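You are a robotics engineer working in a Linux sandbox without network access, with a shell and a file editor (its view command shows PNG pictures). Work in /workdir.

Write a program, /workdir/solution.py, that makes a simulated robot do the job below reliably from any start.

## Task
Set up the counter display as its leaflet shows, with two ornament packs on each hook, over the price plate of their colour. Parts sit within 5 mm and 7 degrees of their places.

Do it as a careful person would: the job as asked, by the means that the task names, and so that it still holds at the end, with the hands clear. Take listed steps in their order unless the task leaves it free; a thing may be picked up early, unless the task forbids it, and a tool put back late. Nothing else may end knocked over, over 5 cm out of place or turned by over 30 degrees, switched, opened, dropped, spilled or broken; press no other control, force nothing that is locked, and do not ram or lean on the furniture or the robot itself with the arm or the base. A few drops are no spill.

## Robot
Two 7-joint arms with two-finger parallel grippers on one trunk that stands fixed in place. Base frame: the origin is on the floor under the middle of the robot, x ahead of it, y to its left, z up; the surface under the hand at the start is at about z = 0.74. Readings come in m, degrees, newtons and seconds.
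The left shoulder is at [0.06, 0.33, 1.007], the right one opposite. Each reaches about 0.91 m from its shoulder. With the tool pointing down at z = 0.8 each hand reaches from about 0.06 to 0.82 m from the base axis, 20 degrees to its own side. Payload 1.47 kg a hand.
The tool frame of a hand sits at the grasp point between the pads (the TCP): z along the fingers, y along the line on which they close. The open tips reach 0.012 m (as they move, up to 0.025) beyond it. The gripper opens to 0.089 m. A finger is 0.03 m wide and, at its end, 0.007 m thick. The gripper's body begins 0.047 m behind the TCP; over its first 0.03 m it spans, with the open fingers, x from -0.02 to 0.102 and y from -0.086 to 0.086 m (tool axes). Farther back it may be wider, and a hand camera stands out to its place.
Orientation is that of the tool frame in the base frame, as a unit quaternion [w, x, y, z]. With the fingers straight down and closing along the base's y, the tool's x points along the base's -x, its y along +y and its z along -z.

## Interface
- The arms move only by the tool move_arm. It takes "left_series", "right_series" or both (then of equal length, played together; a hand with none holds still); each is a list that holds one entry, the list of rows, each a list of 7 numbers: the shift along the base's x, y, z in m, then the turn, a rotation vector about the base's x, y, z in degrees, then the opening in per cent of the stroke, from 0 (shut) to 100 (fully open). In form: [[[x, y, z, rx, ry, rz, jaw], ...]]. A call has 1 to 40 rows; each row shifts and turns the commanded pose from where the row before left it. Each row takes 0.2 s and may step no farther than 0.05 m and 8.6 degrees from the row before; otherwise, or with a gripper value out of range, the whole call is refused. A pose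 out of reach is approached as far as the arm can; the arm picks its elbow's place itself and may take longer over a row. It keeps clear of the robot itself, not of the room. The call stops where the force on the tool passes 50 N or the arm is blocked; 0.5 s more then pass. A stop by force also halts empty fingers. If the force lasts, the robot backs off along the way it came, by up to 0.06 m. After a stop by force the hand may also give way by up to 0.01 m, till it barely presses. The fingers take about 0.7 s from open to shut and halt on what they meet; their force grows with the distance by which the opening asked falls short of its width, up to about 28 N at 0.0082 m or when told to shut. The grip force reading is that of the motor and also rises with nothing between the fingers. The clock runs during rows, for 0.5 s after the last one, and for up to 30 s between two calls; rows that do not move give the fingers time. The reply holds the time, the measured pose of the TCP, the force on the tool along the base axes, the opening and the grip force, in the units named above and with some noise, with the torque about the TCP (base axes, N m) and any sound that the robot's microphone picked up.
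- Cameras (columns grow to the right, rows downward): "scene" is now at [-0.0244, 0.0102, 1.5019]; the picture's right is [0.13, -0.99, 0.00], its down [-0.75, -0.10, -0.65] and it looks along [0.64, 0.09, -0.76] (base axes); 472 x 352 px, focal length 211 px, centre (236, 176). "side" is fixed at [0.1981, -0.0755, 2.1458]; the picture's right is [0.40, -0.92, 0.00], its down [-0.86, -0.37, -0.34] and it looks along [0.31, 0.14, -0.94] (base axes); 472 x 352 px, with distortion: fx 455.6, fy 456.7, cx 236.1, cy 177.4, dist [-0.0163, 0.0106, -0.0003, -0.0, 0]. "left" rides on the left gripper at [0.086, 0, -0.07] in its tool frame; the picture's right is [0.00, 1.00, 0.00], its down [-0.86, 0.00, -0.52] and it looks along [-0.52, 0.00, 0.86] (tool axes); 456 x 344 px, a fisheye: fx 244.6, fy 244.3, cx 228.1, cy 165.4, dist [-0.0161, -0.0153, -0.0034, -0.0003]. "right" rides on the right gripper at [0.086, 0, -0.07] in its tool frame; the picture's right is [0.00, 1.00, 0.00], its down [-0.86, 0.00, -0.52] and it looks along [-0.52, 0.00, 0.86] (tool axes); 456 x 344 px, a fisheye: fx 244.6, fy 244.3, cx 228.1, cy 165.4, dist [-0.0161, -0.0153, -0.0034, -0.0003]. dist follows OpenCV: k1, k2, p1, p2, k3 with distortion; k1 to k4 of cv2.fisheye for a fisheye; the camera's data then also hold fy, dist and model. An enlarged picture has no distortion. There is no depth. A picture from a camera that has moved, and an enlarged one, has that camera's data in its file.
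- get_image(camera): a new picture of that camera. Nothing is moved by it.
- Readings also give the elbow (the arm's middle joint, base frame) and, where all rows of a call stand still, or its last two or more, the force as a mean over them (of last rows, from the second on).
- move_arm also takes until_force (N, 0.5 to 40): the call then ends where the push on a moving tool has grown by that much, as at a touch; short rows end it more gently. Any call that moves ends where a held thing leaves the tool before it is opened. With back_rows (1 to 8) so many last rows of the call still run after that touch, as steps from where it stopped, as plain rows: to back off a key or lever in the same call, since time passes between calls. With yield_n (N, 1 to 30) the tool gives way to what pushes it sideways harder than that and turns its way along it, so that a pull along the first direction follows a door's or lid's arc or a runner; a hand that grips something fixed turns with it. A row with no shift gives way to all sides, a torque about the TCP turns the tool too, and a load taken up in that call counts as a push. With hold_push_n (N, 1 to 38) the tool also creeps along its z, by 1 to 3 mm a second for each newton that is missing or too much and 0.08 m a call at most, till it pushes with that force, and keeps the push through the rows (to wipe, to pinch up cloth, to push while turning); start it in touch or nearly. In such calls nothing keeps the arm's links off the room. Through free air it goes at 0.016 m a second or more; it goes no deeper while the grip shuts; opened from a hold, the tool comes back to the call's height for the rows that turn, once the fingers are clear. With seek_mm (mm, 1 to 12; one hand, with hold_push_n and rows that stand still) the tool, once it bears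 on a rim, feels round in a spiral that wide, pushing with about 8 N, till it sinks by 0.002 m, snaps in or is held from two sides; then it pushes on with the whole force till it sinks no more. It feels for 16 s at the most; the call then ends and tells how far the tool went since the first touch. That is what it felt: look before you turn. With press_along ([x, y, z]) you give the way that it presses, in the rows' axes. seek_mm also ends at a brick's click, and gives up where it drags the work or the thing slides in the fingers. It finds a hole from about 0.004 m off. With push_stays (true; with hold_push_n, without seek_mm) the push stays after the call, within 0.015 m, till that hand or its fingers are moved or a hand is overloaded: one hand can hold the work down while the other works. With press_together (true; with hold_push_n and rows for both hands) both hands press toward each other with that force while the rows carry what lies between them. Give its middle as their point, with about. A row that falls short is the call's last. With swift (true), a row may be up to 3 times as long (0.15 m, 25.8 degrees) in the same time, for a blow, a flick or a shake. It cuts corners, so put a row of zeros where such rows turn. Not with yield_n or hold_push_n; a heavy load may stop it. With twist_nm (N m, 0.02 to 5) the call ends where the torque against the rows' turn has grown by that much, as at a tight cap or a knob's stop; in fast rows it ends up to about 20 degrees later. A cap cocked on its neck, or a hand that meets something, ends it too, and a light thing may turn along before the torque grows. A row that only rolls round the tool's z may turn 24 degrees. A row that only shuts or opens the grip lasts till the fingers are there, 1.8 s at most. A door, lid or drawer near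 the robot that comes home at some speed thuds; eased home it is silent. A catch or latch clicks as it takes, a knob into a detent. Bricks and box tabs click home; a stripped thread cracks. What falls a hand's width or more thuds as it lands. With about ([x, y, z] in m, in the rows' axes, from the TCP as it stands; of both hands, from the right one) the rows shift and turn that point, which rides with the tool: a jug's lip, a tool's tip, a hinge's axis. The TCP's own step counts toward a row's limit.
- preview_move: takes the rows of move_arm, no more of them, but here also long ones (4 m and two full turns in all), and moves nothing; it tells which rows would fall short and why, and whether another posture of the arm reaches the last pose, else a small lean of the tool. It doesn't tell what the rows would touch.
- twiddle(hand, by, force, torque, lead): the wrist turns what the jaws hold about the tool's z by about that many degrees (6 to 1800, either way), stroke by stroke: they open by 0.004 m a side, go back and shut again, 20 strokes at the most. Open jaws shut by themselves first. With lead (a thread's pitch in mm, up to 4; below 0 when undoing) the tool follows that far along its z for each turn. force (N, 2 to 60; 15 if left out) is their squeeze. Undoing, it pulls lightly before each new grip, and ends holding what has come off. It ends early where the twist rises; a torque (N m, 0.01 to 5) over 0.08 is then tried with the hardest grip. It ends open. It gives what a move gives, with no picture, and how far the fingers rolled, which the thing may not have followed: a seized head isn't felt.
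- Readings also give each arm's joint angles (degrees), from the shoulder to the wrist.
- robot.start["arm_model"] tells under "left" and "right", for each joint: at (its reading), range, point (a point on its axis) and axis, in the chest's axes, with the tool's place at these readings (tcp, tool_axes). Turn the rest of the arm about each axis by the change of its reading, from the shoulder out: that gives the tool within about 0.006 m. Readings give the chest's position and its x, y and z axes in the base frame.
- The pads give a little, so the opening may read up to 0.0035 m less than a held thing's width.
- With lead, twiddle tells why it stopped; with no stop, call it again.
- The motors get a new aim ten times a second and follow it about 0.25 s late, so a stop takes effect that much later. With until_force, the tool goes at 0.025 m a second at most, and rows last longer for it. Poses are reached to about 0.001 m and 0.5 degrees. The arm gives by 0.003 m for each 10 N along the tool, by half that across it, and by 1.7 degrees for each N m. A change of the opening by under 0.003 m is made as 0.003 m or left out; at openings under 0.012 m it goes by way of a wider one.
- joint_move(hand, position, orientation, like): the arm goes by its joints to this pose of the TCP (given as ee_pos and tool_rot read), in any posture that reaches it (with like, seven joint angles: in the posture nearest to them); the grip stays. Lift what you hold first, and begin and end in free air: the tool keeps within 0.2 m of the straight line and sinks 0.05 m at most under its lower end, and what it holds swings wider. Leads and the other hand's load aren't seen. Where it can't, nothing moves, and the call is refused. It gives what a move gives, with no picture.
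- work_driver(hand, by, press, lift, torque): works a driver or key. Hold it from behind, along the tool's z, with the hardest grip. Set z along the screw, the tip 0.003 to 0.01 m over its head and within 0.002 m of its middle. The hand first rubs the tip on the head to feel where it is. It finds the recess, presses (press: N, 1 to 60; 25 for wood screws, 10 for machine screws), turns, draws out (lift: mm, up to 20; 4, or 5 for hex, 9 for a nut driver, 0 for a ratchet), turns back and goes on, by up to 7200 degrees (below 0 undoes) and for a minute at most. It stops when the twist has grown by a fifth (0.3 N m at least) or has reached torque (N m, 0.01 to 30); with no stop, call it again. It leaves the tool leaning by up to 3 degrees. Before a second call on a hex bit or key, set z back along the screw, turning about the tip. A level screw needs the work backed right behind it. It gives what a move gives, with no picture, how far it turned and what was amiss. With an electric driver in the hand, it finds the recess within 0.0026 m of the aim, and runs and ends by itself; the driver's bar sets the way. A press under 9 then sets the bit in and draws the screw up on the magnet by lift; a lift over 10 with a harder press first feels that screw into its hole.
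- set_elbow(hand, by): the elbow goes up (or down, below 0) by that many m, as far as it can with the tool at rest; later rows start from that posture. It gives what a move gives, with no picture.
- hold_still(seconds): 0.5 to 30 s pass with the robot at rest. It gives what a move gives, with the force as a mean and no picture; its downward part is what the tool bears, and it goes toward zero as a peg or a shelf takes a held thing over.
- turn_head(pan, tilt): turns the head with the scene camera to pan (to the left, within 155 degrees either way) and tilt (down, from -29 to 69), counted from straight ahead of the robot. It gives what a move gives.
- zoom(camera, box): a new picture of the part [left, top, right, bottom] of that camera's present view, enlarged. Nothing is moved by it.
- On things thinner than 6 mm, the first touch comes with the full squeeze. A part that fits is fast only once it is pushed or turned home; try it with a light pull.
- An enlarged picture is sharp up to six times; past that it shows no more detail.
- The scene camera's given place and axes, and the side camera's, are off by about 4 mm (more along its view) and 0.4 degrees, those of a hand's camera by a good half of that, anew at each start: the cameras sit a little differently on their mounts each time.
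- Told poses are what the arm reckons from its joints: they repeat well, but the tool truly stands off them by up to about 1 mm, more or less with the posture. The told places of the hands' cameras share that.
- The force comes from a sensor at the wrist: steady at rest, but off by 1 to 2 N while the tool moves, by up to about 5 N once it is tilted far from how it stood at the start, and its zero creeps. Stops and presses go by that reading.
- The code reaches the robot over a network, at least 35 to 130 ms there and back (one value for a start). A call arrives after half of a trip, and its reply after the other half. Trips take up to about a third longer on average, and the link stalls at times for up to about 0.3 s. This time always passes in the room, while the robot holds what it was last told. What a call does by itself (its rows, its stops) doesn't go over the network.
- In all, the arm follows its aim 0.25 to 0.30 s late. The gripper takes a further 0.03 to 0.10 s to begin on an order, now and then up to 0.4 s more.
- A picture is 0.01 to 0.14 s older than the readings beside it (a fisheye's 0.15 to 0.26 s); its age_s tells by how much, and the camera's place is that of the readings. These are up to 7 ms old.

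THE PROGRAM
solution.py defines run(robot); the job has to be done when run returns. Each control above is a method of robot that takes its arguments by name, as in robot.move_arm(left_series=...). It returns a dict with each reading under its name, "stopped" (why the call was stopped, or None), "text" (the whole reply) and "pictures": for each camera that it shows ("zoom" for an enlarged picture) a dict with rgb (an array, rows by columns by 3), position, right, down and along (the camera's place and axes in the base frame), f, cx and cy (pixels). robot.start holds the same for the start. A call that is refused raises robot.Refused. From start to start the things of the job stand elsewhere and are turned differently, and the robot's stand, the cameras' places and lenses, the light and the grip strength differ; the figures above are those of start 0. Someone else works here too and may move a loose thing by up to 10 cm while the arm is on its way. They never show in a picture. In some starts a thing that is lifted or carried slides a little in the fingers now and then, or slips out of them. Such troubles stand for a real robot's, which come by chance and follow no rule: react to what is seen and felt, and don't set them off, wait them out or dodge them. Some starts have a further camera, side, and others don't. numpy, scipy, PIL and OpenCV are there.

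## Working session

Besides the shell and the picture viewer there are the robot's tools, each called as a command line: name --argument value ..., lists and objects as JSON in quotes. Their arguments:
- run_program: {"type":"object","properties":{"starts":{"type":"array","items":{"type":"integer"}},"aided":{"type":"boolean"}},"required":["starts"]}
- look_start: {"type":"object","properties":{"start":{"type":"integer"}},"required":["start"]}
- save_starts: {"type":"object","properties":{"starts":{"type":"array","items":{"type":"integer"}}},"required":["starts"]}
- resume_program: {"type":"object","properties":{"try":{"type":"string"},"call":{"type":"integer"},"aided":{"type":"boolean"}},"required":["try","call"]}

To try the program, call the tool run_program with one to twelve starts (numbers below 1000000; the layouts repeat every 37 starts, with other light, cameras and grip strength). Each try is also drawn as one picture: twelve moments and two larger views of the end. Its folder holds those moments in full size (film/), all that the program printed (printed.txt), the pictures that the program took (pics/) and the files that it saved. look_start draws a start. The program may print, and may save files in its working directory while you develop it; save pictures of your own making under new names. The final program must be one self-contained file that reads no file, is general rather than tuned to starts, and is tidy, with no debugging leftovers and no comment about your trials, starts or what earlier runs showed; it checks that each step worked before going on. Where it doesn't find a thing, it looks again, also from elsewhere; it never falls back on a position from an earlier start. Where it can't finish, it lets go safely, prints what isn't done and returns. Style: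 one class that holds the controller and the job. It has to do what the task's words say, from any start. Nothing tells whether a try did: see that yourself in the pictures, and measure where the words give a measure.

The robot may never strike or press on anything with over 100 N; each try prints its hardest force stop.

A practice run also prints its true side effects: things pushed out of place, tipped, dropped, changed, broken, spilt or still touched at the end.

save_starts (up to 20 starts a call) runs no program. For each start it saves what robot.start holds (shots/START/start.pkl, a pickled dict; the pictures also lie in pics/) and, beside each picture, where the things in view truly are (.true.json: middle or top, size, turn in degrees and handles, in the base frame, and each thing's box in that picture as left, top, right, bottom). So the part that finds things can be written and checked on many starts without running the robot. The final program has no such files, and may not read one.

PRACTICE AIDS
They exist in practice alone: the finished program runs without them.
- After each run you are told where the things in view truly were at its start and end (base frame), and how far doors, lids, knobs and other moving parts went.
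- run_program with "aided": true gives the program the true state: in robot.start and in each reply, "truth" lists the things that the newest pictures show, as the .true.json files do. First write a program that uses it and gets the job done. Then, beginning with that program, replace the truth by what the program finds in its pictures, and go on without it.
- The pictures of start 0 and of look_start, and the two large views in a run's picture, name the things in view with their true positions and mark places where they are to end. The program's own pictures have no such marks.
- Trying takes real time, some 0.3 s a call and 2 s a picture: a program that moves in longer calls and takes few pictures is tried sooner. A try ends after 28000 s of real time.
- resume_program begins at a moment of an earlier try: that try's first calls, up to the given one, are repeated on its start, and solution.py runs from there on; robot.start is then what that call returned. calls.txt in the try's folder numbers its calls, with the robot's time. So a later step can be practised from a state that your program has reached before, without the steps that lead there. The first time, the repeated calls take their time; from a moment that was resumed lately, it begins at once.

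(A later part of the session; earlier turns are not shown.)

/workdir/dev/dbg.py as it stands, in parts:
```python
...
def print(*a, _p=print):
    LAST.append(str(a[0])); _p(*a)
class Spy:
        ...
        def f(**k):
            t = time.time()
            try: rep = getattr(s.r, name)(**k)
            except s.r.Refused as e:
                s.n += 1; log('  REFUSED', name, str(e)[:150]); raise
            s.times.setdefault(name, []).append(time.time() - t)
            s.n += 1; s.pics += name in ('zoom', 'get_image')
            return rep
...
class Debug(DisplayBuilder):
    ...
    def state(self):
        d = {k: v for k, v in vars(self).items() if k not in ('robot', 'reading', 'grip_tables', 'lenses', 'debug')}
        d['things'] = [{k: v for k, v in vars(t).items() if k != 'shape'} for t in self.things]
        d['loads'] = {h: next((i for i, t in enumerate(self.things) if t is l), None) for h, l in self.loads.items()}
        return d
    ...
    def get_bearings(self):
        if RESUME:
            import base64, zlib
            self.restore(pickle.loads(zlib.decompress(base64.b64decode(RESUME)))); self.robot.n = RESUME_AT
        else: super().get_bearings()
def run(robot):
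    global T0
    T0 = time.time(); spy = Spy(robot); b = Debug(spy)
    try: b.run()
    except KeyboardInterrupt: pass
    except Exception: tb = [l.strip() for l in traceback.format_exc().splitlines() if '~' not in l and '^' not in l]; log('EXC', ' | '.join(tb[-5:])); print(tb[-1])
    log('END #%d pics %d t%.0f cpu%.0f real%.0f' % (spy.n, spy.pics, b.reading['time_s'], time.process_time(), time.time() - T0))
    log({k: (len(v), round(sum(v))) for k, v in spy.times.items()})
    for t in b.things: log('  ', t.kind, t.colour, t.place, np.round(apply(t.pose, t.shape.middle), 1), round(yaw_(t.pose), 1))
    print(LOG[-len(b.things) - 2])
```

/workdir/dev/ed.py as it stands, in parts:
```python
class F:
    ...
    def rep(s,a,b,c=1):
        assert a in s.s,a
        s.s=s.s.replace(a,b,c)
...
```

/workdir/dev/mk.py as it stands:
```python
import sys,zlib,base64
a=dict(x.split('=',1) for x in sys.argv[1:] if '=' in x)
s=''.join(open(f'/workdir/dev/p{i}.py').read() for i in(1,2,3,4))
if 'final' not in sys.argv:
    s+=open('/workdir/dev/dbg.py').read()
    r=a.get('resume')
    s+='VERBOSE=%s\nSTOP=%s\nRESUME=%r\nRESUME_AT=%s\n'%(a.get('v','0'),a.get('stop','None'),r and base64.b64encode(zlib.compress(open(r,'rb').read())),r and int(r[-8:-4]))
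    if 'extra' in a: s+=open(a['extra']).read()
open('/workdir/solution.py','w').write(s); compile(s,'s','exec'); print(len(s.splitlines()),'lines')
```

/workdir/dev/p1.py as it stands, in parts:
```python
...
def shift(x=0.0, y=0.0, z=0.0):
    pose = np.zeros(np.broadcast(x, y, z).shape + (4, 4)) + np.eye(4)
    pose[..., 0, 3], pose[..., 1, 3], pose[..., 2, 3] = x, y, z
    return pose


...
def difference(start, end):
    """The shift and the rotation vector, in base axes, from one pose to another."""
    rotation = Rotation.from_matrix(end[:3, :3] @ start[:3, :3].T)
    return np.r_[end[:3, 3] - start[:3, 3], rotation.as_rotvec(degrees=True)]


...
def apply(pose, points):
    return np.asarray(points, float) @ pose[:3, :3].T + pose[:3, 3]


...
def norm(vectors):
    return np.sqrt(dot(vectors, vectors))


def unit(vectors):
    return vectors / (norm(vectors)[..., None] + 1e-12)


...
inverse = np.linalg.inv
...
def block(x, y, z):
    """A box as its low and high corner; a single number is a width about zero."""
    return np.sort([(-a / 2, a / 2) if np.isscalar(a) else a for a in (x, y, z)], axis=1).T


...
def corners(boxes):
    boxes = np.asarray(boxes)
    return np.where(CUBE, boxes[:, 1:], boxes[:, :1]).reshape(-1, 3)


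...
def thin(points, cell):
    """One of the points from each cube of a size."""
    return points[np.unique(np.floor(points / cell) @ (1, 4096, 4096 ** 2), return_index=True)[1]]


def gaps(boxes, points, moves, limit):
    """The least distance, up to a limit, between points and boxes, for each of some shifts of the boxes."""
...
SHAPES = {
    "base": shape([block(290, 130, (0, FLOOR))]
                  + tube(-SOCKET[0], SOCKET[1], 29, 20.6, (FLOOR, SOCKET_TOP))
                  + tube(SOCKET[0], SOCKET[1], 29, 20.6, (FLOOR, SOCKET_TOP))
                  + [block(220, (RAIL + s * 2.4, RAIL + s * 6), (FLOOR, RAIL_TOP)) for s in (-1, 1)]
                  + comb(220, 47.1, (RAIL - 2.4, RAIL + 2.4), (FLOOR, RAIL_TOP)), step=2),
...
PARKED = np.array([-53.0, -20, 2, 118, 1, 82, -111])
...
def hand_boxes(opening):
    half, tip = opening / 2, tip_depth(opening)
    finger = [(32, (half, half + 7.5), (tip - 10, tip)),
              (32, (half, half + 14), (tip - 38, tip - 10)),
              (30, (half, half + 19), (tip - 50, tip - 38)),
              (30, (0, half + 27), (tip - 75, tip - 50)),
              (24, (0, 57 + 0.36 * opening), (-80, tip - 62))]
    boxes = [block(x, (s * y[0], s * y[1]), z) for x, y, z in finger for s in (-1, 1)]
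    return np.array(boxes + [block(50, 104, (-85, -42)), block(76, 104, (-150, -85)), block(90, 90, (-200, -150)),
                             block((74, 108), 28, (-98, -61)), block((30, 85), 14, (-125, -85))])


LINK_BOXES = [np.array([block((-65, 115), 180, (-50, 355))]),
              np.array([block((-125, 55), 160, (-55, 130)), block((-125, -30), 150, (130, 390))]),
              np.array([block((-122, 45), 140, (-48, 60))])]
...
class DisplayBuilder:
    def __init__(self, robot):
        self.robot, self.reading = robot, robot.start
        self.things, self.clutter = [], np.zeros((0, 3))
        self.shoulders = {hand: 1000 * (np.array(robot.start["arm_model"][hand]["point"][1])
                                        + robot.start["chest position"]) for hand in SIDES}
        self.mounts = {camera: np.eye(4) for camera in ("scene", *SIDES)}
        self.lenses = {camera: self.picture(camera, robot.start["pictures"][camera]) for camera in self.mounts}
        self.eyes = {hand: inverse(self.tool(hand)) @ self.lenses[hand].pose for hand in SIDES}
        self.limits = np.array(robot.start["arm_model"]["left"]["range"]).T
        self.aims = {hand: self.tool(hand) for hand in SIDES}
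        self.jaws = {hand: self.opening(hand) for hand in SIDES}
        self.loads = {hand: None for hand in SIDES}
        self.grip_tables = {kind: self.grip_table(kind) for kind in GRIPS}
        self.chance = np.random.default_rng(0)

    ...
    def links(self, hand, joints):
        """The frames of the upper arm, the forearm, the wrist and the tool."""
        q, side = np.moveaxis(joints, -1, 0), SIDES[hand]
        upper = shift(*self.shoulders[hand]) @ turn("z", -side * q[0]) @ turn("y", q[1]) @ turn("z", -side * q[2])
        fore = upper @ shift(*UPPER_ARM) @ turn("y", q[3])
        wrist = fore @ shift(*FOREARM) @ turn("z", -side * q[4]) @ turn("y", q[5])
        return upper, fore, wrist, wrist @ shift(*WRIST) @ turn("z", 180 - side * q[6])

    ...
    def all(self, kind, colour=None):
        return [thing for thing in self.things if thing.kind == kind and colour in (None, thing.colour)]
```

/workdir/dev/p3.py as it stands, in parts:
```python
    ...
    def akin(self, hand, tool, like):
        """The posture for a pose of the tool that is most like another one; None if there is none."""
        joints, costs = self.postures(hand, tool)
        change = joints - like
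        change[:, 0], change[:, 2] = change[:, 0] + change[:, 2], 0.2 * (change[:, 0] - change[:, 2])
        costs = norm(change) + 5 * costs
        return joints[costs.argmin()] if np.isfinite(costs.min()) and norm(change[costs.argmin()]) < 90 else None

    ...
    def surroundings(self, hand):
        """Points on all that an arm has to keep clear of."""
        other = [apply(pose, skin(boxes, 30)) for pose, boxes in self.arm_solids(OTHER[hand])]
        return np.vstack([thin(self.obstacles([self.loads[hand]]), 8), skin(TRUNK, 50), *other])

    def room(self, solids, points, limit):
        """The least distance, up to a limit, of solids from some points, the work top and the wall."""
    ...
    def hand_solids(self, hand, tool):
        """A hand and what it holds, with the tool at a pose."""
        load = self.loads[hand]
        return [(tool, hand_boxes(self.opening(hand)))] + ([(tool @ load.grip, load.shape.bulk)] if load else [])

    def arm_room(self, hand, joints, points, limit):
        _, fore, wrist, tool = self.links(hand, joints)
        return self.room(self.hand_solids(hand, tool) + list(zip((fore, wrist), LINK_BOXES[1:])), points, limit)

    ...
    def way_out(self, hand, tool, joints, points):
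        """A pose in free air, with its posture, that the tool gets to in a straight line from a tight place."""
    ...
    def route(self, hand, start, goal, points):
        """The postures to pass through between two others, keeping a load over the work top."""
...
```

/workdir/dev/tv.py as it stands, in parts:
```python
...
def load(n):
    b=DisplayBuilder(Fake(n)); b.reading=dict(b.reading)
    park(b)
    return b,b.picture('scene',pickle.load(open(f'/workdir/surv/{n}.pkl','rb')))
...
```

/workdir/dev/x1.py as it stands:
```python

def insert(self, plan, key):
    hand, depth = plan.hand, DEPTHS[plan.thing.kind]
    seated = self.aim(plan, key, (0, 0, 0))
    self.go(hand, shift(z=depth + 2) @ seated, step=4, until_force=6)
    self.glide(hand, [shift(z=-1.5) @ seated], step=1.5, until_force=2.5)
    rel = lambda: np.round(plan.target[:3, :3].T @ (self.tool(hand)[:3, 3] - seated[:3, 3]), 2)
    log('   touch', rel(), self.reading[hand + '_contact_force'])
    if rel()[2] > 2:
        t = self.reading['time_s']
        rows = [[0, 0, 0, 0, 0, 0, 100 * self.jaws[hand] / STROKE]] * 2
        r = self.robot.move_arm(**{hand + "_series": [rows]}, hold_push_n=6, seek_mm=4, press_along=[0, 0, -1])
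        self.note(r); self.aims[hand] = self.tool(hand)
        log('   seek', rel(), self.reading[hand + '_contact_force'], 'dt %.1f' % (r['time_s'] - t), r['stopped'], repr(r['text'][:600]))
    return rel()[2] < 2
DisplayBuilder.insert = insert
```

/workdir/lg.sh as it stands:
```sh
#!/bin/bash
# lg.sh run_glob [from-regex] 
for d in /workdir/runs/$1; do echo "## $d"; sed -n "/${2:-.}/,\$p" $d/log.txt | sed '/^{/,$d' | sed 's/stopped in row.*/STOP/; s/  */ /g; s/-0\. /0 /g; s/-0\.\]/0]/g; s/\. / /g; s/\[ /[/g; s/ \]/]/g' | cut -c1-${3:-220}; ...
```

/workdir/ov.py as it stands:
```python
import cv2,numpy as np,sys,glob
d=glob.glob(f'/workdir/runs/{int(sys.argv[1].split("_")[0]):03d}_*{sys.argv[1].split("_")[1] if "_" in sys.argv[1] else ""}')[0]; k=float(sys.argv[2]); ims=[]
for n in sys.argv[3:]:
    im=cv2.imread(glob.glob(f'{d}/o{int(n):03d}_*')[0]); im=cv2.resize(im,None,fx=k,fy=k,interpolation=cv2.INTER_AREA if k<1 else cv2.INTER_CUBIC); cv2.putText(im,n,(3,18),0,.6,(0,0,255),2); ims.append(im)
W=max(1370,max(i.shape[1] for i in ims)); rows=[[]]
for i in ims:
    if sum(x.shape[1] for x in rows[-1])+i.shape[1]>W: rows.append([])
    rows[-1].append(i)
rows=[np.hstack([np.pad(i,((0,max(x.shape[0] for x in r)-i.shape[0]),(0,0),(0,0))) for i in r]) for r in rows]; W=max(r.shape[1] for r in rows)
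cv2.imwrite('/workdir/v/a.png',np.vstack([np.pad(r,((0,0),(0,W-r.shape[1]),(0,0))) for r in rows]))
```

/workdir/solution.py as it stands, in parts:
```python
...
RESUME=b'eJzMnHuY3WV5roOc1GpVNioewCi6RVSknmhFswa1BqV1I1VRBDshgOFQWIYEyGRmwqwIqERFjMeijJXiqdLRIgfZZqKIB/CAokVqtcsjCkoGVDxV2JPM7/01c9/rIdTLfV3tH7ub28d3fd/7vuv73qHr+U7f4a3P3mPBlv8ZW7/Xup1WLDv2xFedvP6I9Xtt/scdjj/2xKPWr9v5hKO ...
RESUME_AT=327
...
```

```bash
cd /workdir/dev; python3 - <<'EOF'
import pickle
s=pickle.load(open('/workdir/shots/10/start.pkl','rb'))
pickle.dump(s['arm_model'],open('/workdir/dev/arm_model.pkl','wb'))
print(list(s.keys()))
from ed import F
with F('dbg.py') as f:
    f.rep("    T0 = time.time(); spy = Spy(robot); b = Debug(spy)\n", """    T0 = time.time(); spy = Spy(robot)
    if RESUME:
        spy.start = {**robot.start, 'pictures': {c: robot.get_image(camera=c)['pictures'][c] for c in ('scene', 'left', 'right')}}
        if 'arm_model' not in spy.start: spy.start['arm_model'] = ARM_MODEL
    b = Debug(spy)
""")
    f.rep("self.robot.n = RESUME_AT", "self.robot.n = RESUME_AT + 3")
with F('mk.py') as f:
    f.rep("    if 'extra' in a", "    if r: s+='ARM_MODEL=%r\\n'%__import__('pickle').load(open('/workdir/dev/arm_model.pkl','rb'))\n    if 'extra' in a")
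EOF
cat ed.py; python3 mk.py extra=x1.py resume=/workdir/runs/014_start10/state0327.pkl "stop=('pack',('red',0))"
```

```text
['stopped', 'text', 'time_s', 'left_ee_pos', 'left_tool_rot', 'left_contact_force', 'left_ft_torque', 'left_opening', 'left_gripper_force', 'left_joint angles', 'left_elbow', 'right_ee_pos', 'right_tool_rot', 'right_contact_force', 'right_ft_torque', 'right_opening', 'right_gripper_force', 'right_joint angles', 'right_elbow', 'chest position', 'chest axes', 'head pan, tilt', 'pictures', 'arm_model']
class F:
    def __init__(s,n): s.n='/workdir/dev/'+n; s.s=open(s.n).read()
    def __enter__(s): return s
    def __exit__(s,t,*a):
        if t is None: open(s.n,'w').write(s.s)
    def rep(s,a,b,c=1):
        assert a in s.s,a
        s.s=s.s.replace(a,b,c)
    def cut(s,a,b,new):
        i=s.s.index(a); j=s.s.index(b,i) if b else len(s.s); s.s=s.s[:i]+new+s.s[j:]
1726 lines
```

resume_program --try "014_start10" --call 327

```text
start 10: the program ran to its end; ended at 602 s after 43 calls; force stops 0; side effects: none; picture: runs/016_start10/film.png
truly, at the start (base frame, m): display base middle [0.437, -0.092, 0.763], turned -90.0 degrees; slotted upright middle [0.531, 0.166, 0.82], turned -98.0 degrees; slotted upright middle [0.522, 0.097, 0.82], turned 82.0 degrees; notched crossbar middle [0.23, -0.031, 0.751], turned 91.0 degrees; bar hook middle [0.41, 0.283, 0.755], turned -176.0 degrees; snowflake ornament pack middle [0.464, -0.289, 0.778], turned -107.0 degrees; snowflake ornament pack middle [0.49, -0.428, 0.778], turned -46.0 degrees; price plate middle [0.443, 0.143, 0.76], turned -98.0 degrees; bar hook middle [0.271, 0.235, 0.755], turned 54.0 degrees; penguin ornament pack middle [0.714, -0.35, 0.778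], turned -83.0 degrees; penguin ornament pack middle [0.373, -0.307, 0.778], turned -35.0 degrees; price plate middle [0.482, 0.137, 0.76], turned -98.0 degrees; bar hook middle [0.547, 0.241, 0.755], turned -98.0 degrees; star ornament pack middle [0.551, -0.101, 0.778], turned -162.0 degrees; star ornament pack middle [0.32, -0.36, 0.778], turned -176.0 degrees; price plate middle [0.403, 0.148, 0.76], turned -98.0 degrees
truly, at the end (base frame, m): display base middle [0.437, -0.092, 0.763], turned -90.0 degrees; slotted upright middle [0.476, 0.036, 0.827], turned -90.0 degrees; slotted upright middle [0.477, -0.22, 0.827], turned 90.0 degrees; notched crossbar middle [0.477, -0.093, 0.893], turned -90.0 degrees; bar hook middle [0.442, -0.017, 0.897], turned -90.0 degrees; snowflake ornament pack middle [0.464, -0.289, 0.778], turned -107.0 degrees; snowflake ornament pack middle [0.49, -0.428, 0.778], turned -46.0 degrees; price plate middle [0.382, -0.017, 0.767], turned -90.0 degrees; bar hook middle [0.443, -0.167, 0.897], turned -90.0 degrees; penguin ornament pack middle [0.714, -0.35, 0.778], turned -83.0 degrees; penguin ornament pack middle [0.373, -0.307, 0.778], turned -35.0 degrees; price plate middle [0.382, -0.093, 0.767], turned 90.0 degrees; bar hook middle [0.442, -0.093, 0.897], turned -90.0 degrees; star ornament pack middle [0.551, -0.101, 0.778], turned -162.0 degrees; star ornament pack middle [0.32, -0.36, 0.778], turned -176.0 degrees; price plate middle [0.403, 0.148, 0.76], turned -98.0 degrees
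no free way for the arm
no free way for the arm
no free way for the arm
no free way for the arm
no free way for the arm
no free way for the arm
<run_path>.Setback: no free way for the arm
END #370 pics 10 t602 cpu17 real152
```

```bash
cd /workdir; ./lg.sh "016*" . 900 | head -30
```

```text
## /workdir/runs/016_start10
== #330 t519 cpu4 real6 plate red
 pick left plate [481 137 745.] w 46 tilt 15 cost 4.9 tcp [0 0 38.]
 fit o36 plate 0.93/0.45 [-0.2 1.1 0 0 0 -0.5] wob [0.2]
 #341 grip l 0 46.0 22.5
 fit o37 plate 0.95/0.80 [0.2 -0.4 -0.5 0 0 0.2] wob [1.8 1.6]
 fit o38 plate 0.90/1.77 [0.6 -0.4 -0.5 -0.1 0 0.3] ; base 0.88/1.41 [-0.1 0 0 0 0 0.1] ; upright 0.83/0.49 [0.1 0 0 0 0.3 0.6] wob [1.5 1.2 1.2 0.3]
 #361 stop 6.5 
 touch [0.8 -0.34 4.92] [-0.2, -0.2, 1.0]
 seek [1.09 -2.14 0.61] [-0.5, -0.1, 2.2] dt 16.5 STOP
 fit o39 plate 0.95/0.97 [-0.4 -0.4 -1.5 -2.5 0 -0.1] ; base 0.75/0.18 [0.1 -0.2 0.1 0 0 0] wob [0.9 0.9]
 misfit [('plate', array([1.1, 1.1]))]
== #367 t594 cpu10 real138 plate green
 pick left plate [403 148 745.] w 4 tilt 15 cost 3.7 tcp [-17 0 45.]
** #370 SETBACK no free way for the arm
** #370 SETBACK no free way for the arm
** #370 SETBACK no free way for the arm
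** #370 SETBACK no free way for the arm
** #370 SETBACK no free way for the arm
EXC File "solution.py", line 1211, in travel | route = self.route(hand, start, self.way_out(hand, goal, joints, points)[1], points) | File "solution.py", line 923, in route | raise Setback("no free way for the arm") | <run_path>.Setback: no free way for the arm
END #370 pics 10 t602 cpu17 real152
```

```bash
cd /workdir; ls runs/016_start10 runs/016_start10/film; cat runs/016_start10/calls.txt | tail -22; grep "seek" runs/016_start10/log.txt; python3 ov.py 16 0.8 38 39
```

```text
runs/016_start10:
calls.txt
film
film.png
log.txt
o036_plate.jpg
o037_plate.jpg
o038_plate.jpg
o039_plate.jpg
pics
printed.txt
solution.py
state0330.pkl
state0367.pkl

runs/016_start10/film:
00_519s.png
01_519s.png
02_519s.png
03_519s.png
04_519s.png
05_547s.png
06_547s.png
07_588s.png
08_588s.png
09_588s.png
10_602s.png
11_602s.png
349 561.8 s joint_move
350 564.1 s joint_move
351 565.2 s hold_still
352 565.3 s zoom
353 565.4 s zoom
354 566.7 s move_arm
355 567.8 s hold_still
356 567.9 s zoom
357 567.9 s zoom
358 568.0 s zoom
359 568.1 s zoom
360 570.0 s move_arm
361 571.7 s move_arm
362 588.2 s move_arm
363 589.0 s move_arm
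364 590.2 s move_arm
365 593.5 s move_arm
366 593.6 s zoom
367 593.7 s zoom
368 598.4 s joint_move
369 600.7 s joint_move
370 602.1 s move_arm
   seek [ 1.09 -2.14  0.61] [-0.5, -0.1, 2.2] dt 16.5 stopped in row 2 (left hand): it sank and bears again, or is held from two sides; the commanded pose is now the measured one 'time_s: 588.2\nleft_ee_pos: [0.3794, -0.0935, 0.7922]\nleft_tool_rot: [0.162, -0.003, 0.987, 0.0]\nleft_contact_force: [-0.5, -0.1, 2.2]\nleft_mean force: [0.24, -0.3, 5.59]\nleft_ft_torque: [0.08, -0.05, 0.04]\nleft_opening: 0.046\nleft_gripper_force: 22.9\nleft_joint angles: [10.3, 33.2, 50.1, 119.3, -63.4, 45.4, -77.1]\nleft_elbow: [0.2391, 0.2568, 1.2342]\nright_ee_pos: [0.5261, -0.177, 0.9993]\nright_tool_rot: [-0.075, 0.925, -0.245, -0.281]\nright_contact_force: [-0.4, 0.7, 0.0]\nright_mean force: [-0.36, 0.7, 0.24]\nright_ft_torque: [-0.09, -0.06, 0.05]\nright_opening: 0.0699\nright_gripper_force: 0.0\n'
```

View /workdir/runs/016_start10/film.png

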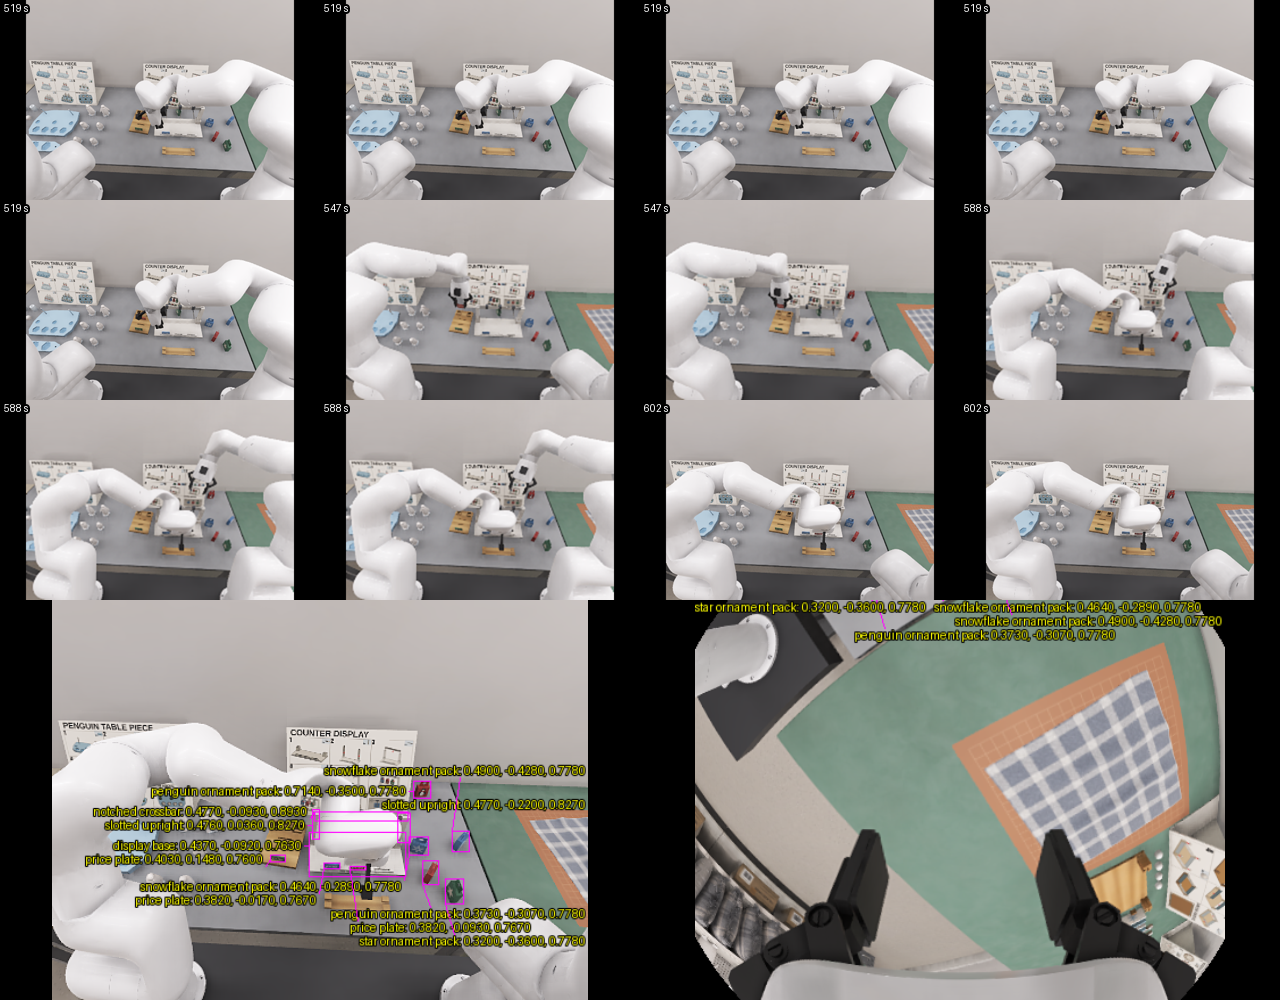

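```bash
cd /workdir; ls runs/016_start10/pics | tail -30; python3 - <<'EOF'
import cv2,glob,numpy as np
fs=sorted(glob.glob('/workdir/runs/016_start10/pics/*.png'))
print(fs[-8:])
ims=[cv2.resize(cv2.imread(f),(760,760),interpolation=cv2.INTER_CUBIC) for f in (fs[-5],fs[-3])]
cv2.imwrite('/workdir/v/a.png',np.hstack(ims))
EOF
```

```text
368_zoom.json
368_zoom.png
369_scene.json
369_scene.png
370_left.json
370_left.png
371_right.json
371_right.png
379_zoom.json
379_zoom.png
380_zoom.json
380_zoom.png
394_zoom.json
394_zoom.png
395_zoom.json
395_zoom.png
398_zoom.json
398_zoom.png
399_zoom.json
399_zoom.png
400_zoom.json
400_zoom.png
401_zoom.json
401_zoom.png
409_zoom.json
409_zoom.png
410_zoom.json
410_zoom.png
['/workdir/runs/016_start10/pics/394_zoom.png', '/workdir/runs/016_start10/pics/395_zoom.png', '/workdir/runs/016_start10/pics/398_zoom.png', '/workdir/runs/016_start10/pics/399_zoom.png', '/workdir/runs/016_start10/pics/400_zoom.png', '/workdir/runs/016_start10/pics/401_zoom.png', '/workdir/runs/016_start10/pics/409_zoom.png', '/workdir/runs/016_start10/pics/410_zoom.png']
```

View /workdir/v/a.png

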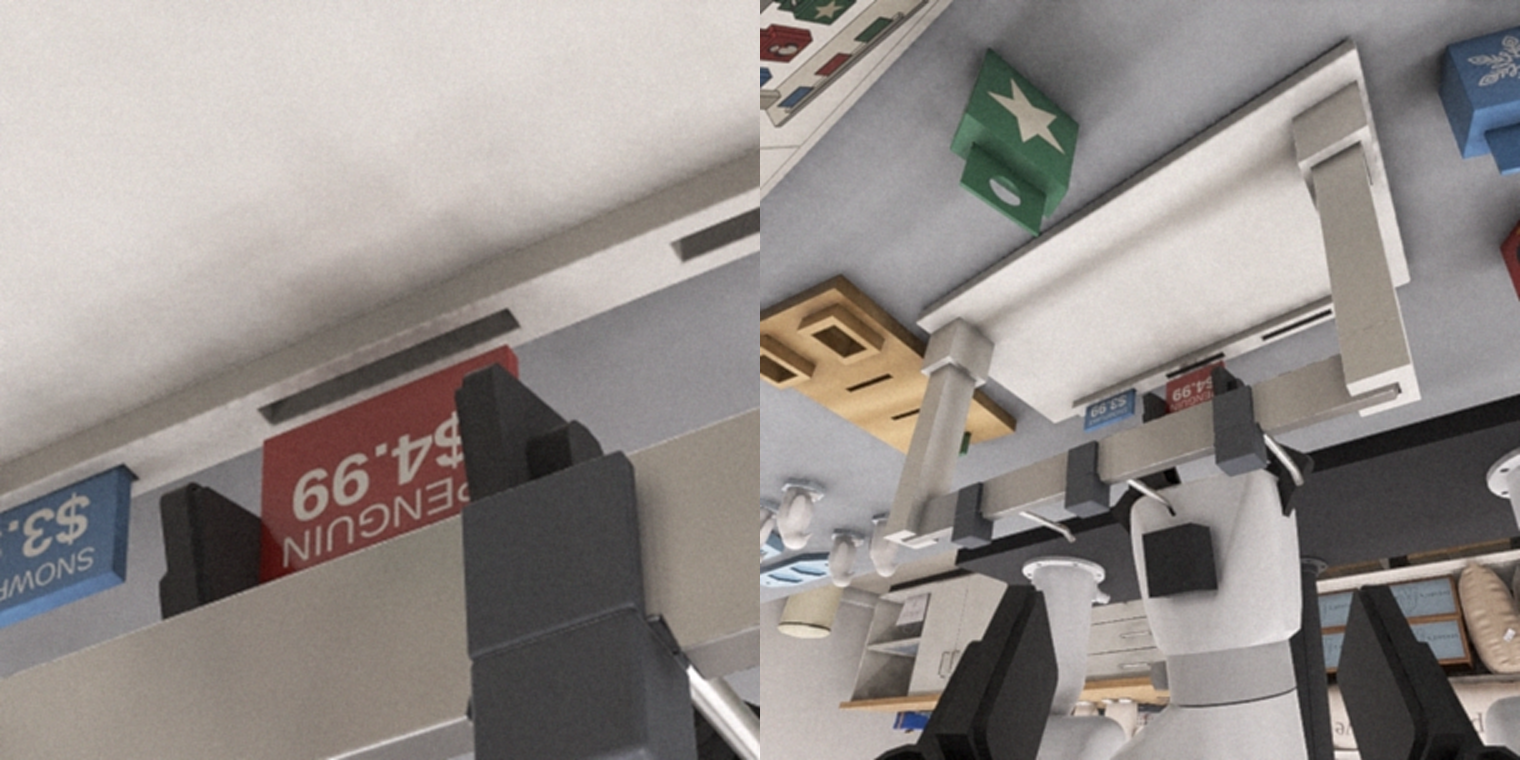

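```bash
cd /workdir/dev; cat > hb.py <<'EOF'
import json,glob,sys,cv2,numpy as np
exec(open('/workdir/dev/p1.py').read())
def cam(f):
    d=json.load(open(f[:-4]+'.json')); T=shift(*1000*np.array(d['position'])); T[:3,:3]=np.c_[d['right'],d['down'],d['along']]; return T,d
a=np.radians(31.0); EYE=shift(86,0,-70); EYE[:3,:3]=np.c_[[0,1,0],[-np.cos(a),0,-np.sin(a)],[-np.sin(a),0,np.cos(a)]]
def view(own,other,boxes,crop,k):
    tool=cam(own)[0]@inverse(EYE); T,d=cam(other); im=cv2.resize(cv2.imread(other),None,fx=k,fy=k,interpolation=cv2.INTER_CUBIC)
    im=(255*(im/255)**.6).astype('u1')
    P=lambda p:(lambda l:k*(np.array([d['cx'],d['cy']])+d['f']*l[:,:2]/l[:,2:]))(apply(inverse(T)@tool,p))
    for b in boxes:
        c=P(corners([b]))
        for i in range(8):
            for j in(1,2,4):
                if not i&j: cv2.line(im,tuple(c[i].astype(int)),tuple(c[i|j].astype(int)),(255,0,255),1,cv2.LINE_AA)
    print(np.round((inverse(tool)@T)[:3,3]))
    c=P(np.array([crop]))[0].astype(int); im=np.pad(im,((400,400),(400,400),(0,0)))
    return im[c[1]+60:c[1]+740,c[0]+60:c[0]+740]
EOF
python3 - <<'EOF'
exec(open('/workdir/dev/hb.py').read())
import pickle
s=pickle.load(open('/workdir/shots/10/start.pkl','rb')); p=s['pictures']['left']; print(p['along'],p['position'],s['left_ee_pos'])
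fs=sorted(glob.glob('/workdir/runs/014_start10/pics/*.png'),key=lambda f:int(f.split('/')[-1].split('_')[0]))
print([f.split('/')[-1][:-9] for f in fs[-110:]])
EOF
grep -n "zoom" /workdir/runs/014_start10/calls.txt | sed -n '1,400p' | awk -F: '$1>465 && $1<500 || $1>590 && $1<625'
```

```text
[ 0.518  -0.0012 -0.8554] [0.3012 0.0559 1.1498] [0.3873, 0.0563, 1.0799]
['633', '634', '635', '636', '637', '646', '647', '650', '651', '652', '653', '675', '676', '677', '678', '699', '700', '701', '702', '724', '725', '726', '727', '754_', '755', '756', '757', '758', '759', '760', '761', '762', '763', '764', '772', '773', '776', '777', '778', '779', '800', '801', '802', '803', '825', '826', '827', '828', '849', '850', '851', '852', '880_', '881', '882', '883', '884', '885', '886', '887', '888', '889', '890', '899', '900', '903', '904', '905', '906', '927', '928', '929', '930', '952', '953', '954', '955', '976', '977', '978', '979', '1006_', '1007', '1008', '1009', '1010', '1011', '1012', '1013', '1014', '1015', '1016', '1024', '1025', '1028', '1029', '1030', '1031', '1052', '1053', '1054', '1055', '1077', '1078', '1079', '1080', '1101', '1102', '1103', '1104']
473:473 697.4 s zoom
474:474 697.5 s zoom
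477:477 700.0 s zoom
478:478 700.0 s zoom
479:479 700.1 s zoom
480:480 700.2 s zoom
598:598 824.9 s zoom
599:599 825.0 s zoom
602:602 827.4 s zoom
603:603 827.5 s zoom
604:604 827.6 s zoom
605:605 827.7 s zoom
```

```bash
cd /workdir/dev; python3 - <<'EOF'
exec(open('/workdir/dev/hb.py').read())
a=np.arcsin(.518); EYE[:3,:3]=np.c_[[0,1,0],[-np.cos(a),0,-np.sin(a)],[-np.sin(a),0,np.cos(a)]]
B=np.array([block(50, 104, (-85, -42)), block(76, 104, (-150, -85)), block((-56,-35),28,(-125,-97))])
r='/workdir/runs/'
ims=[view(r+'016_start10/pics/400_zoom.png',r+'016_start10/pics/401_zoom.png',B,(-30,0,-90),3.5),
view(r+'014_start10/pics/652_zoom.png',r+'014_start10/pics/653_zoom.png',B,(-30,0,-90),3.5)]
cv2.imwrite('/workdir/v/a.png',np.hstack(ims))
EOF
```

```text
[-285. -140. -134.]
[-284. -141. -136.]
```

View /workdir/v/a.png

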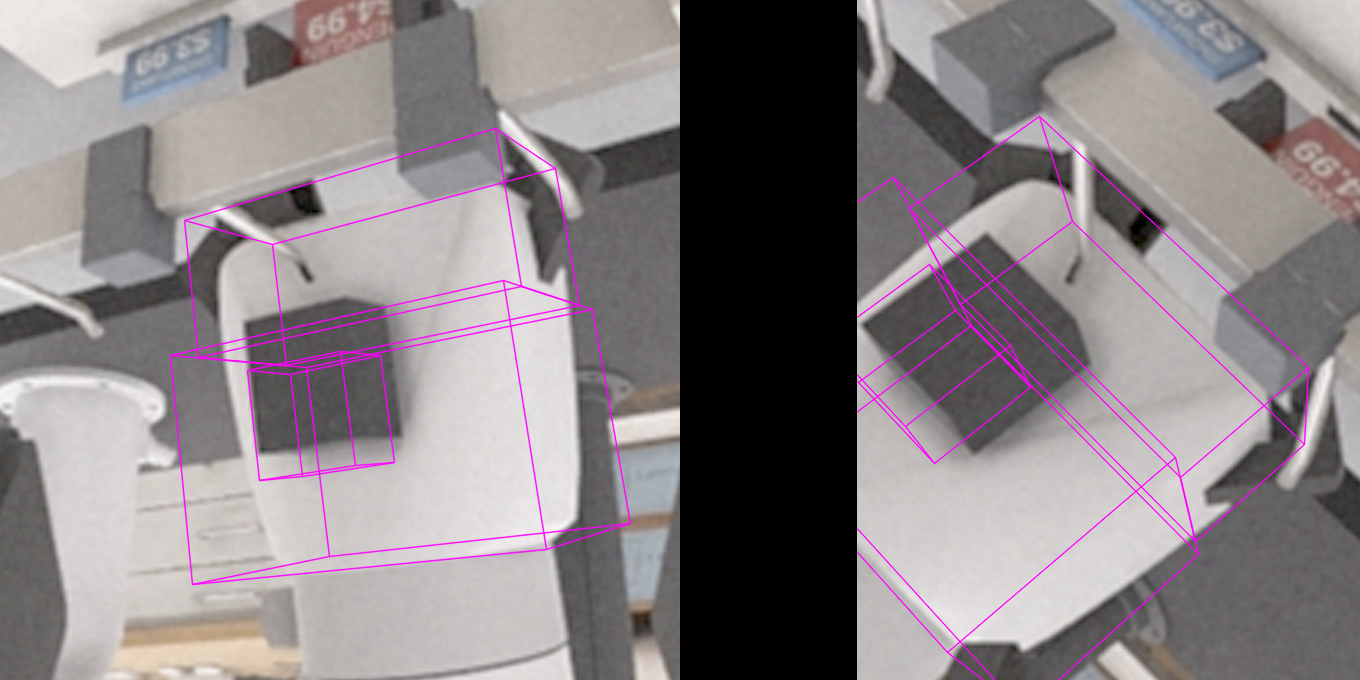

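```bash
cd /workdir/dev; python3 - <<'EOF'
exec(open('/workdir/dev/hb.py').read())
a=np.arcsin(.518); EYE[:3,:3]=np.c_[[0,1,0],[-np.cos(a),0,-np.sin(a)],[-np.sin(a),0,np.cos(a)]]
B=np.array([block(50, 104, (-85, -42)), block(76, 104, (-150, -85)), block((-58,-30),30,(-117,-83))])
c=[]
for r in glob.glob('/workdir/runs/01[1-4]*'):
    fs=sorted(glob.glob(r+'/pics/*zoom.png'),key=lambda f:int(f.split('/')[-1].split('_')[0]))
    for f,g in zip(fs,fs[1:]):
        if int(g.split('/')[-1].split('_')[0])-int(f.split('/')[-1].split('_')[0])!=1: continue
        Tf,df=cam(f); Tg,dg=cam(g)
        if norm(Tf[:3,3]-Tg[:3,3])<50 or Tg[2,3]>1400 or Tf[2,3]>1400: continue
        tool=Tf@inverse(EYE); l=apply(inverse(Tg)@tool,[-50,0,-100]); uv=np.array([dg['cx'],dg['cy']])+dg['f']*l[:2]/l[2]
        if l[2]>0 and (uv>25).all() and (uv<430).all():
            e=(inverse(tool)@Tg)[:3,3]-(-50,0,-100); c.append((abs(unit(e)[0]),dg['f']/l[2],f,g,np.round(e)))
c.sort(key=lambda x:x[0])
sel=[]
for x in c:
    if all(norm(x[4]-y[4])>25 for y in sel): sel.append(x)
for x in sel[:8]: print(round(x[0],2),round(x[1],2),x[2][14:],x[4])
ims=[cv2.resize(view(x[2],x[3],B,(-30,0,-90),3.2/x[1]),(450,450)) for x in sel[:6]]
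cv2.imwrite('/workdir/v/a.png',np.vstack([np.hstack(ims[:3]),np.hstack(ims[3:6])]))
EOF
```

```text
0.01 1.01 014_start24/pics/358_zoom.png [   2. -273.   60.]
0.15 1.34 014_start24/pics/984_zoom.png [ -49. -321.  -18.]
0.3 1.03 014_start0/pics/198_zoom.png [  89. -277.   49.]
0.3 0.6 014_start24/pics/118_zoom.png [-75. 184. 147.]
0.38 1.42 014_start24/pics/209_zoom.png [ 106. -205.  154.]
0.4 0.7 014_start0/pics/156_zoom.png [-95.  75. 205.]
0.42 0.48 014_start10/pics/116_zoom.png [122. 206. 163.]
0.44 1.38 014_start24/pics/1058_zoom.png [-125. -245.  -69.]
[ -48. -273.  -40.]
[ -99. -321. -118.]
[  39. -277.  -51.]
[-125.  184.   47.]
[  56. -205.   54.]
[-145.   75.  105.]
```

View /workdir/v/a.png

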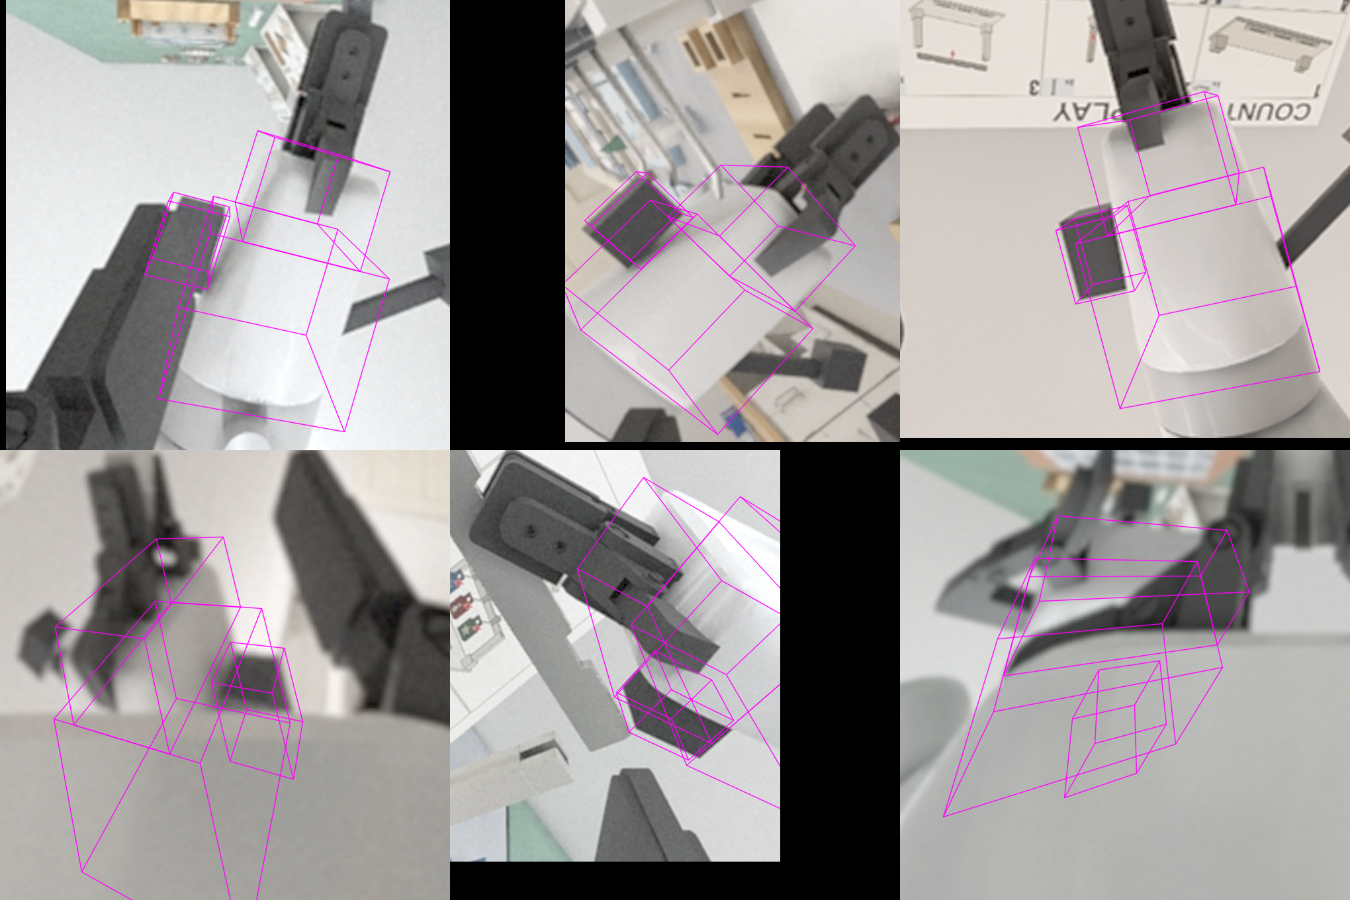

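```bash
cd /workdir/dev; python3 - <<'EOF'
from ed import F
with F('p1.py') as f:
    f.rep("""    return np.array(boxes + [block(50, 104, (-85, -42)), block(76, 104, (-150, -85)), block(90, 90, (-200, -150)),
                             block((74, 108), 28, (-98, -61)), block((30, 85), 14, (-125, -85))])""",
"""    body = [block(50, 104, (-85, -42)), block(76, 104, (-150, -85)), block((-60, -30), 32, (-119, -81)),
            block(90, 90, (-200, -150))]
    camera = [block((74, 108), 28, (-98, -61)), block((30, 85), 14, (-125, -85))]
    return np.array(boxes + body + camera)""")
with F('dbg.py') as f:
    f.rep("        d['things'] = [{k", "        d['last'] = {k: v for k, v in self.reading.items() if k != 'pictures'}\n        d['things'] = [{k")
EOF
cat > off.py <<'EOF'
import pickle,os,time,sys
os.environ['OMP_NUM_THREADS']='1'
exec(''.join(open(f'/workdir/dev/p{i}.py').read() for i in(1,2,3,4)))
np.set_printoptions(suppress=True, precision=2, linewidth=200)
def load(path,n=10):
    st=pickle.load(open(f'/workdir/shots/{n}/start.pkl','rb'))
    b=DisplayBuilder(SimpleNamespace(start=st)); d=pickle.load(open(path,'rb'))
    if isinstance(d,tuple): d=d[0]
    vars(b).update(d); b.things=[SimpleNamespace(**t,shape=SHAPES[t['kind']]) for t in d['things']]
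    b.loads={h:None if i is None else b.things[i] for h,i in d['loads'].items()}
    b.reading={**st,**d.get('last',{})}
    return b
def setq(b,hand,q):
    T=b.links(hand,np.array(q,float))[3]; b.reading[hand+'_joint angles']=list(q); b.reading[hand+'_ee_pos']=T[:3,3]/1000
    b.reading[hand+'_tool_rot']=np.roll(Rotation.from_matrix(T[:3,:3]).as_quat(),1)
EOF
python3 - <<'EOF'
exec(open('/workdir/dev/off.py').read())
b=load('/workdir/runs/016_start10/state0367.pkl')
q=b.akin('left',b.aims['left'],np.array([10.3, 33.2, 50.1, 119.3, -63.4, 45.4, -77.1])); print(q)
setq(b,'left',q); setq(b,'right',PARKED); b.reading['left_opening']=.018
pts=b.surroundings('left'); L=b.links('left',q)
for nm,s in zip('hand fore wrist'.split(),b.hand_solids('left',L[3])+list(zip(L[1:3],LINK_BOXES[1:]))):
    print(nm,b.room([s],pts,100), [round(gaps(np.array([x]),apply(inverse(s[0]),pts),np.zeros((1,3)),100)[0]) for x in s[1]])
print(len(b.clutter)); g,q2=b.way_out('left',L[3],q,pts); print(difference(L[3],g),b.arm_room('left',q2,pts,50))
EOF
cat feas.py; cat mkw.py
```

```text
[ -2.31  29.22  67.99 120.93 -57.98  53.65 -80.  ]
hand 41.67009932570354 [50, 50, 42, 42, 43, 43, 44, 44, 51, 51, 44, 75, 69, 100, 84, 97]
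fore 97.48153549017742 [100, 97]
wrist 85.32605506682286 [85]
16868
[0. 0. 0. 0. 0. 0.] 41.67009932570354
from tv import *
def world(n):
    b=DisplayBuilder(Fake(n)); b.reading=dict(b.reading)
    for h in SIDES:
        b.reading[h+'_joint angles']=PARKED
    b.things,b.top,b.bare=pickle.load(open(f'/workdir/surv/t{n}.pkl','rb'))
    for t in b.things: t.shape=SHAPES[t.kind]
    return b
def desc(p):
    T=p.target@p.frame
    return '%s w%.0f t%.0f c%.1f'%(p.hand[0],p.width,np.degrees(np.arccos(-T[2,2])),p.cost)
if __name__=='__main__':
  for n in map(int,sys.argv[1:]):
    b=world(n); t0=time.time(); out=[]
    for kind,key in PLACES:
        pose,path,bear=b.seat(kind,key); targets=b.variants(kind,pose)
        colour=key if kind=='plate' else key[0] if kind=='pack' else None
        cands=[t for t in b.all(kind,colour) if t.place is None]
        picks=[b.pick_options(t,t.pose) for t in cands]
        plans=[b.plan(t,p,targets,path) for t,p in zip(cands,picks)]
        p=min(plans,key=lambda p:p.cost); s=''
        if p.cost>12:
            places=[b.options(cands[0],T,path,PLACE_SLACK,but=cands) for T in targets]
            if not np.isfinite(np.min(places)): s='NOPLACE'
            elif not np.isfinite(np.min(picks)): s='NOPICK'
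            else:
                i=int(np.argmin([q.min() for q in picks])); st=b.plan_stopover(cands[i],picks[i],places)
                s='[stage %.0f pick %.0f place %.0f]'%(st.cost,np.min(picks),np.min(places))
                if st.cost<p.cost:
                    cands[i].pose=st.target; p=b.plan(cands[i],b.pick_options(cands[i],st.target),targets,path)
        out.append(kind[:2]+':'+s+(desc(p) if np.isfinite(p.cost) else 'X'))
        p.thing.pose=p.target; p.thing.place=key
    base=b.all('base')[0].pose
    print(n,base[:2,3],round(yaw(base)),'%.0fs'%(time.time()-t0),' | '.join(out),flush=True)
# worlds from the truth + leaflet/top from pictures
from tv import *
import os
for n in map(int,sys.argv[1:]):
    if os.path.exists(f'/workdir/surv/{n}.pkl'): b,pic=load(n)
    else: b=DisplayBuilder(Fake(n)); pic=b.picture('scene',b.robot.start['pictures']['scene'])
    b.find(pic,'leaflet','white',1,lambda s:s[:,0]>450)
    if not b.things: print(n,'no leaflet'); continue
    tr=truth(n); b.things+=tr
    pl=[t for t in tr if t.kind=='plate' and t.colour=='green'][0]; ups=[t for t in tr if t.kind=='upright']
    c=(ups[0].pose[:3,3]+ups[1].pose[:3,3])/2; d=c-pl.pose[:3,3]
    if abs(norm(ups[0].pose[:3,3]-ups[1].pose[:3,3])-70)<3: b.things.append(SimpleNamespace(kind='rack',colour='wood',shape=SHAPES['rack'],place=None,pose=shift(c[0],c[1],740)@turn('z',np.degrees(np.arctan2(d[1],d[0]))-90)))
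    bar=b.all('bar')[0]
    if bar.pose[2,3]>742: b.things.append(SimpleNamespace(kind='rest',colour='wood',shape=SHAPES['rest'],place=None,pose=shift(z=-4)@bar.pose))
    b.map_top(pic)
    print(n,len(b.things),b.things[0].pose[:2,3],round(yaw(b.things[0].pose)),b.bare.min(0)[:2],b.bare.max(0)[:2])
    pickle.dump((b.things,b.top,b.bare),open(f'/workdir/surv/t{n}.pkl','wb'))
```

```bash
cd /workdir/dev; python3 - <<'EOF'
exec(open('/workdir/dev/off.py').read())
b=load('/workdir/runs/016_start10/state0367.pkl')
q=b.akin('left',b.aims['left'],np.array([10.3, 33.2, 50.1, 119.3, -63.4, 45.4, -77.1])); print(q)
setq(b,'left',q); setq(b,'right',PARKED); b.reading['left_opening']=.018
pts=b.surroundings('left')
print(b.limits)
print(b.arm_room('left',PARKED,pts,100))
for i in range(3):
    try: print(b.route('left',q,PARKED,pts))
    except Setback as e: print(e)
print([round(b.arm_room('left',x,pts,100)) for x in np.linspace(q,PARKED,20)])
print(b.clutter.min(0),b.clutter.max(0))
c=b.clutter; import collections
top=thin(c[c[:,2]>950]*(1,1,0),40); print(top[:,:2].astype(int).tolist())
EOF
```

```text
[ -2.31  29.22  67.99 120.93 -57.98  53.65 -80.  ]
[[-175. -116. -175.   -3. -175.  -95. -175.]
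 [ 175.  118.  175.  181.  175.  178.  175.]]
93.42310948445795
no free way for the arm
no free way for the arm
no free way for the arm
[42, 6, 0, 0, 0, 33, 64, 92, 47, 6, 0, 0, 0, 0, 0, 0, 9, 45, 74, 93]
[214. 340. 760.] [ 750.  628. 1040.]
[[470, 380], [486, 380], [526, 396], [502, 404], [526, 404], [566, 428], [374, 468], [470, 460], [486, 468], [526, 468], [566, 444], [606, 452], [646, 460], [686, 460], [726, 460], [382, 484], [406, 484], [502, 484], [526, 484], [566, 484], [606, 484], [646, 484], [686, 484], [726, 484], [390, 540], [406, 524], [446, 532], [486, 556], [526, 524], [566, 524], [606, 532], [646, 524], [686, 524], [438, 564], [446, 564], [486, 564], [526, 580], [566, 564], [606, 564], [646, 564], [518, 604], [526, 604], [566, 604], [606, 604]]
```

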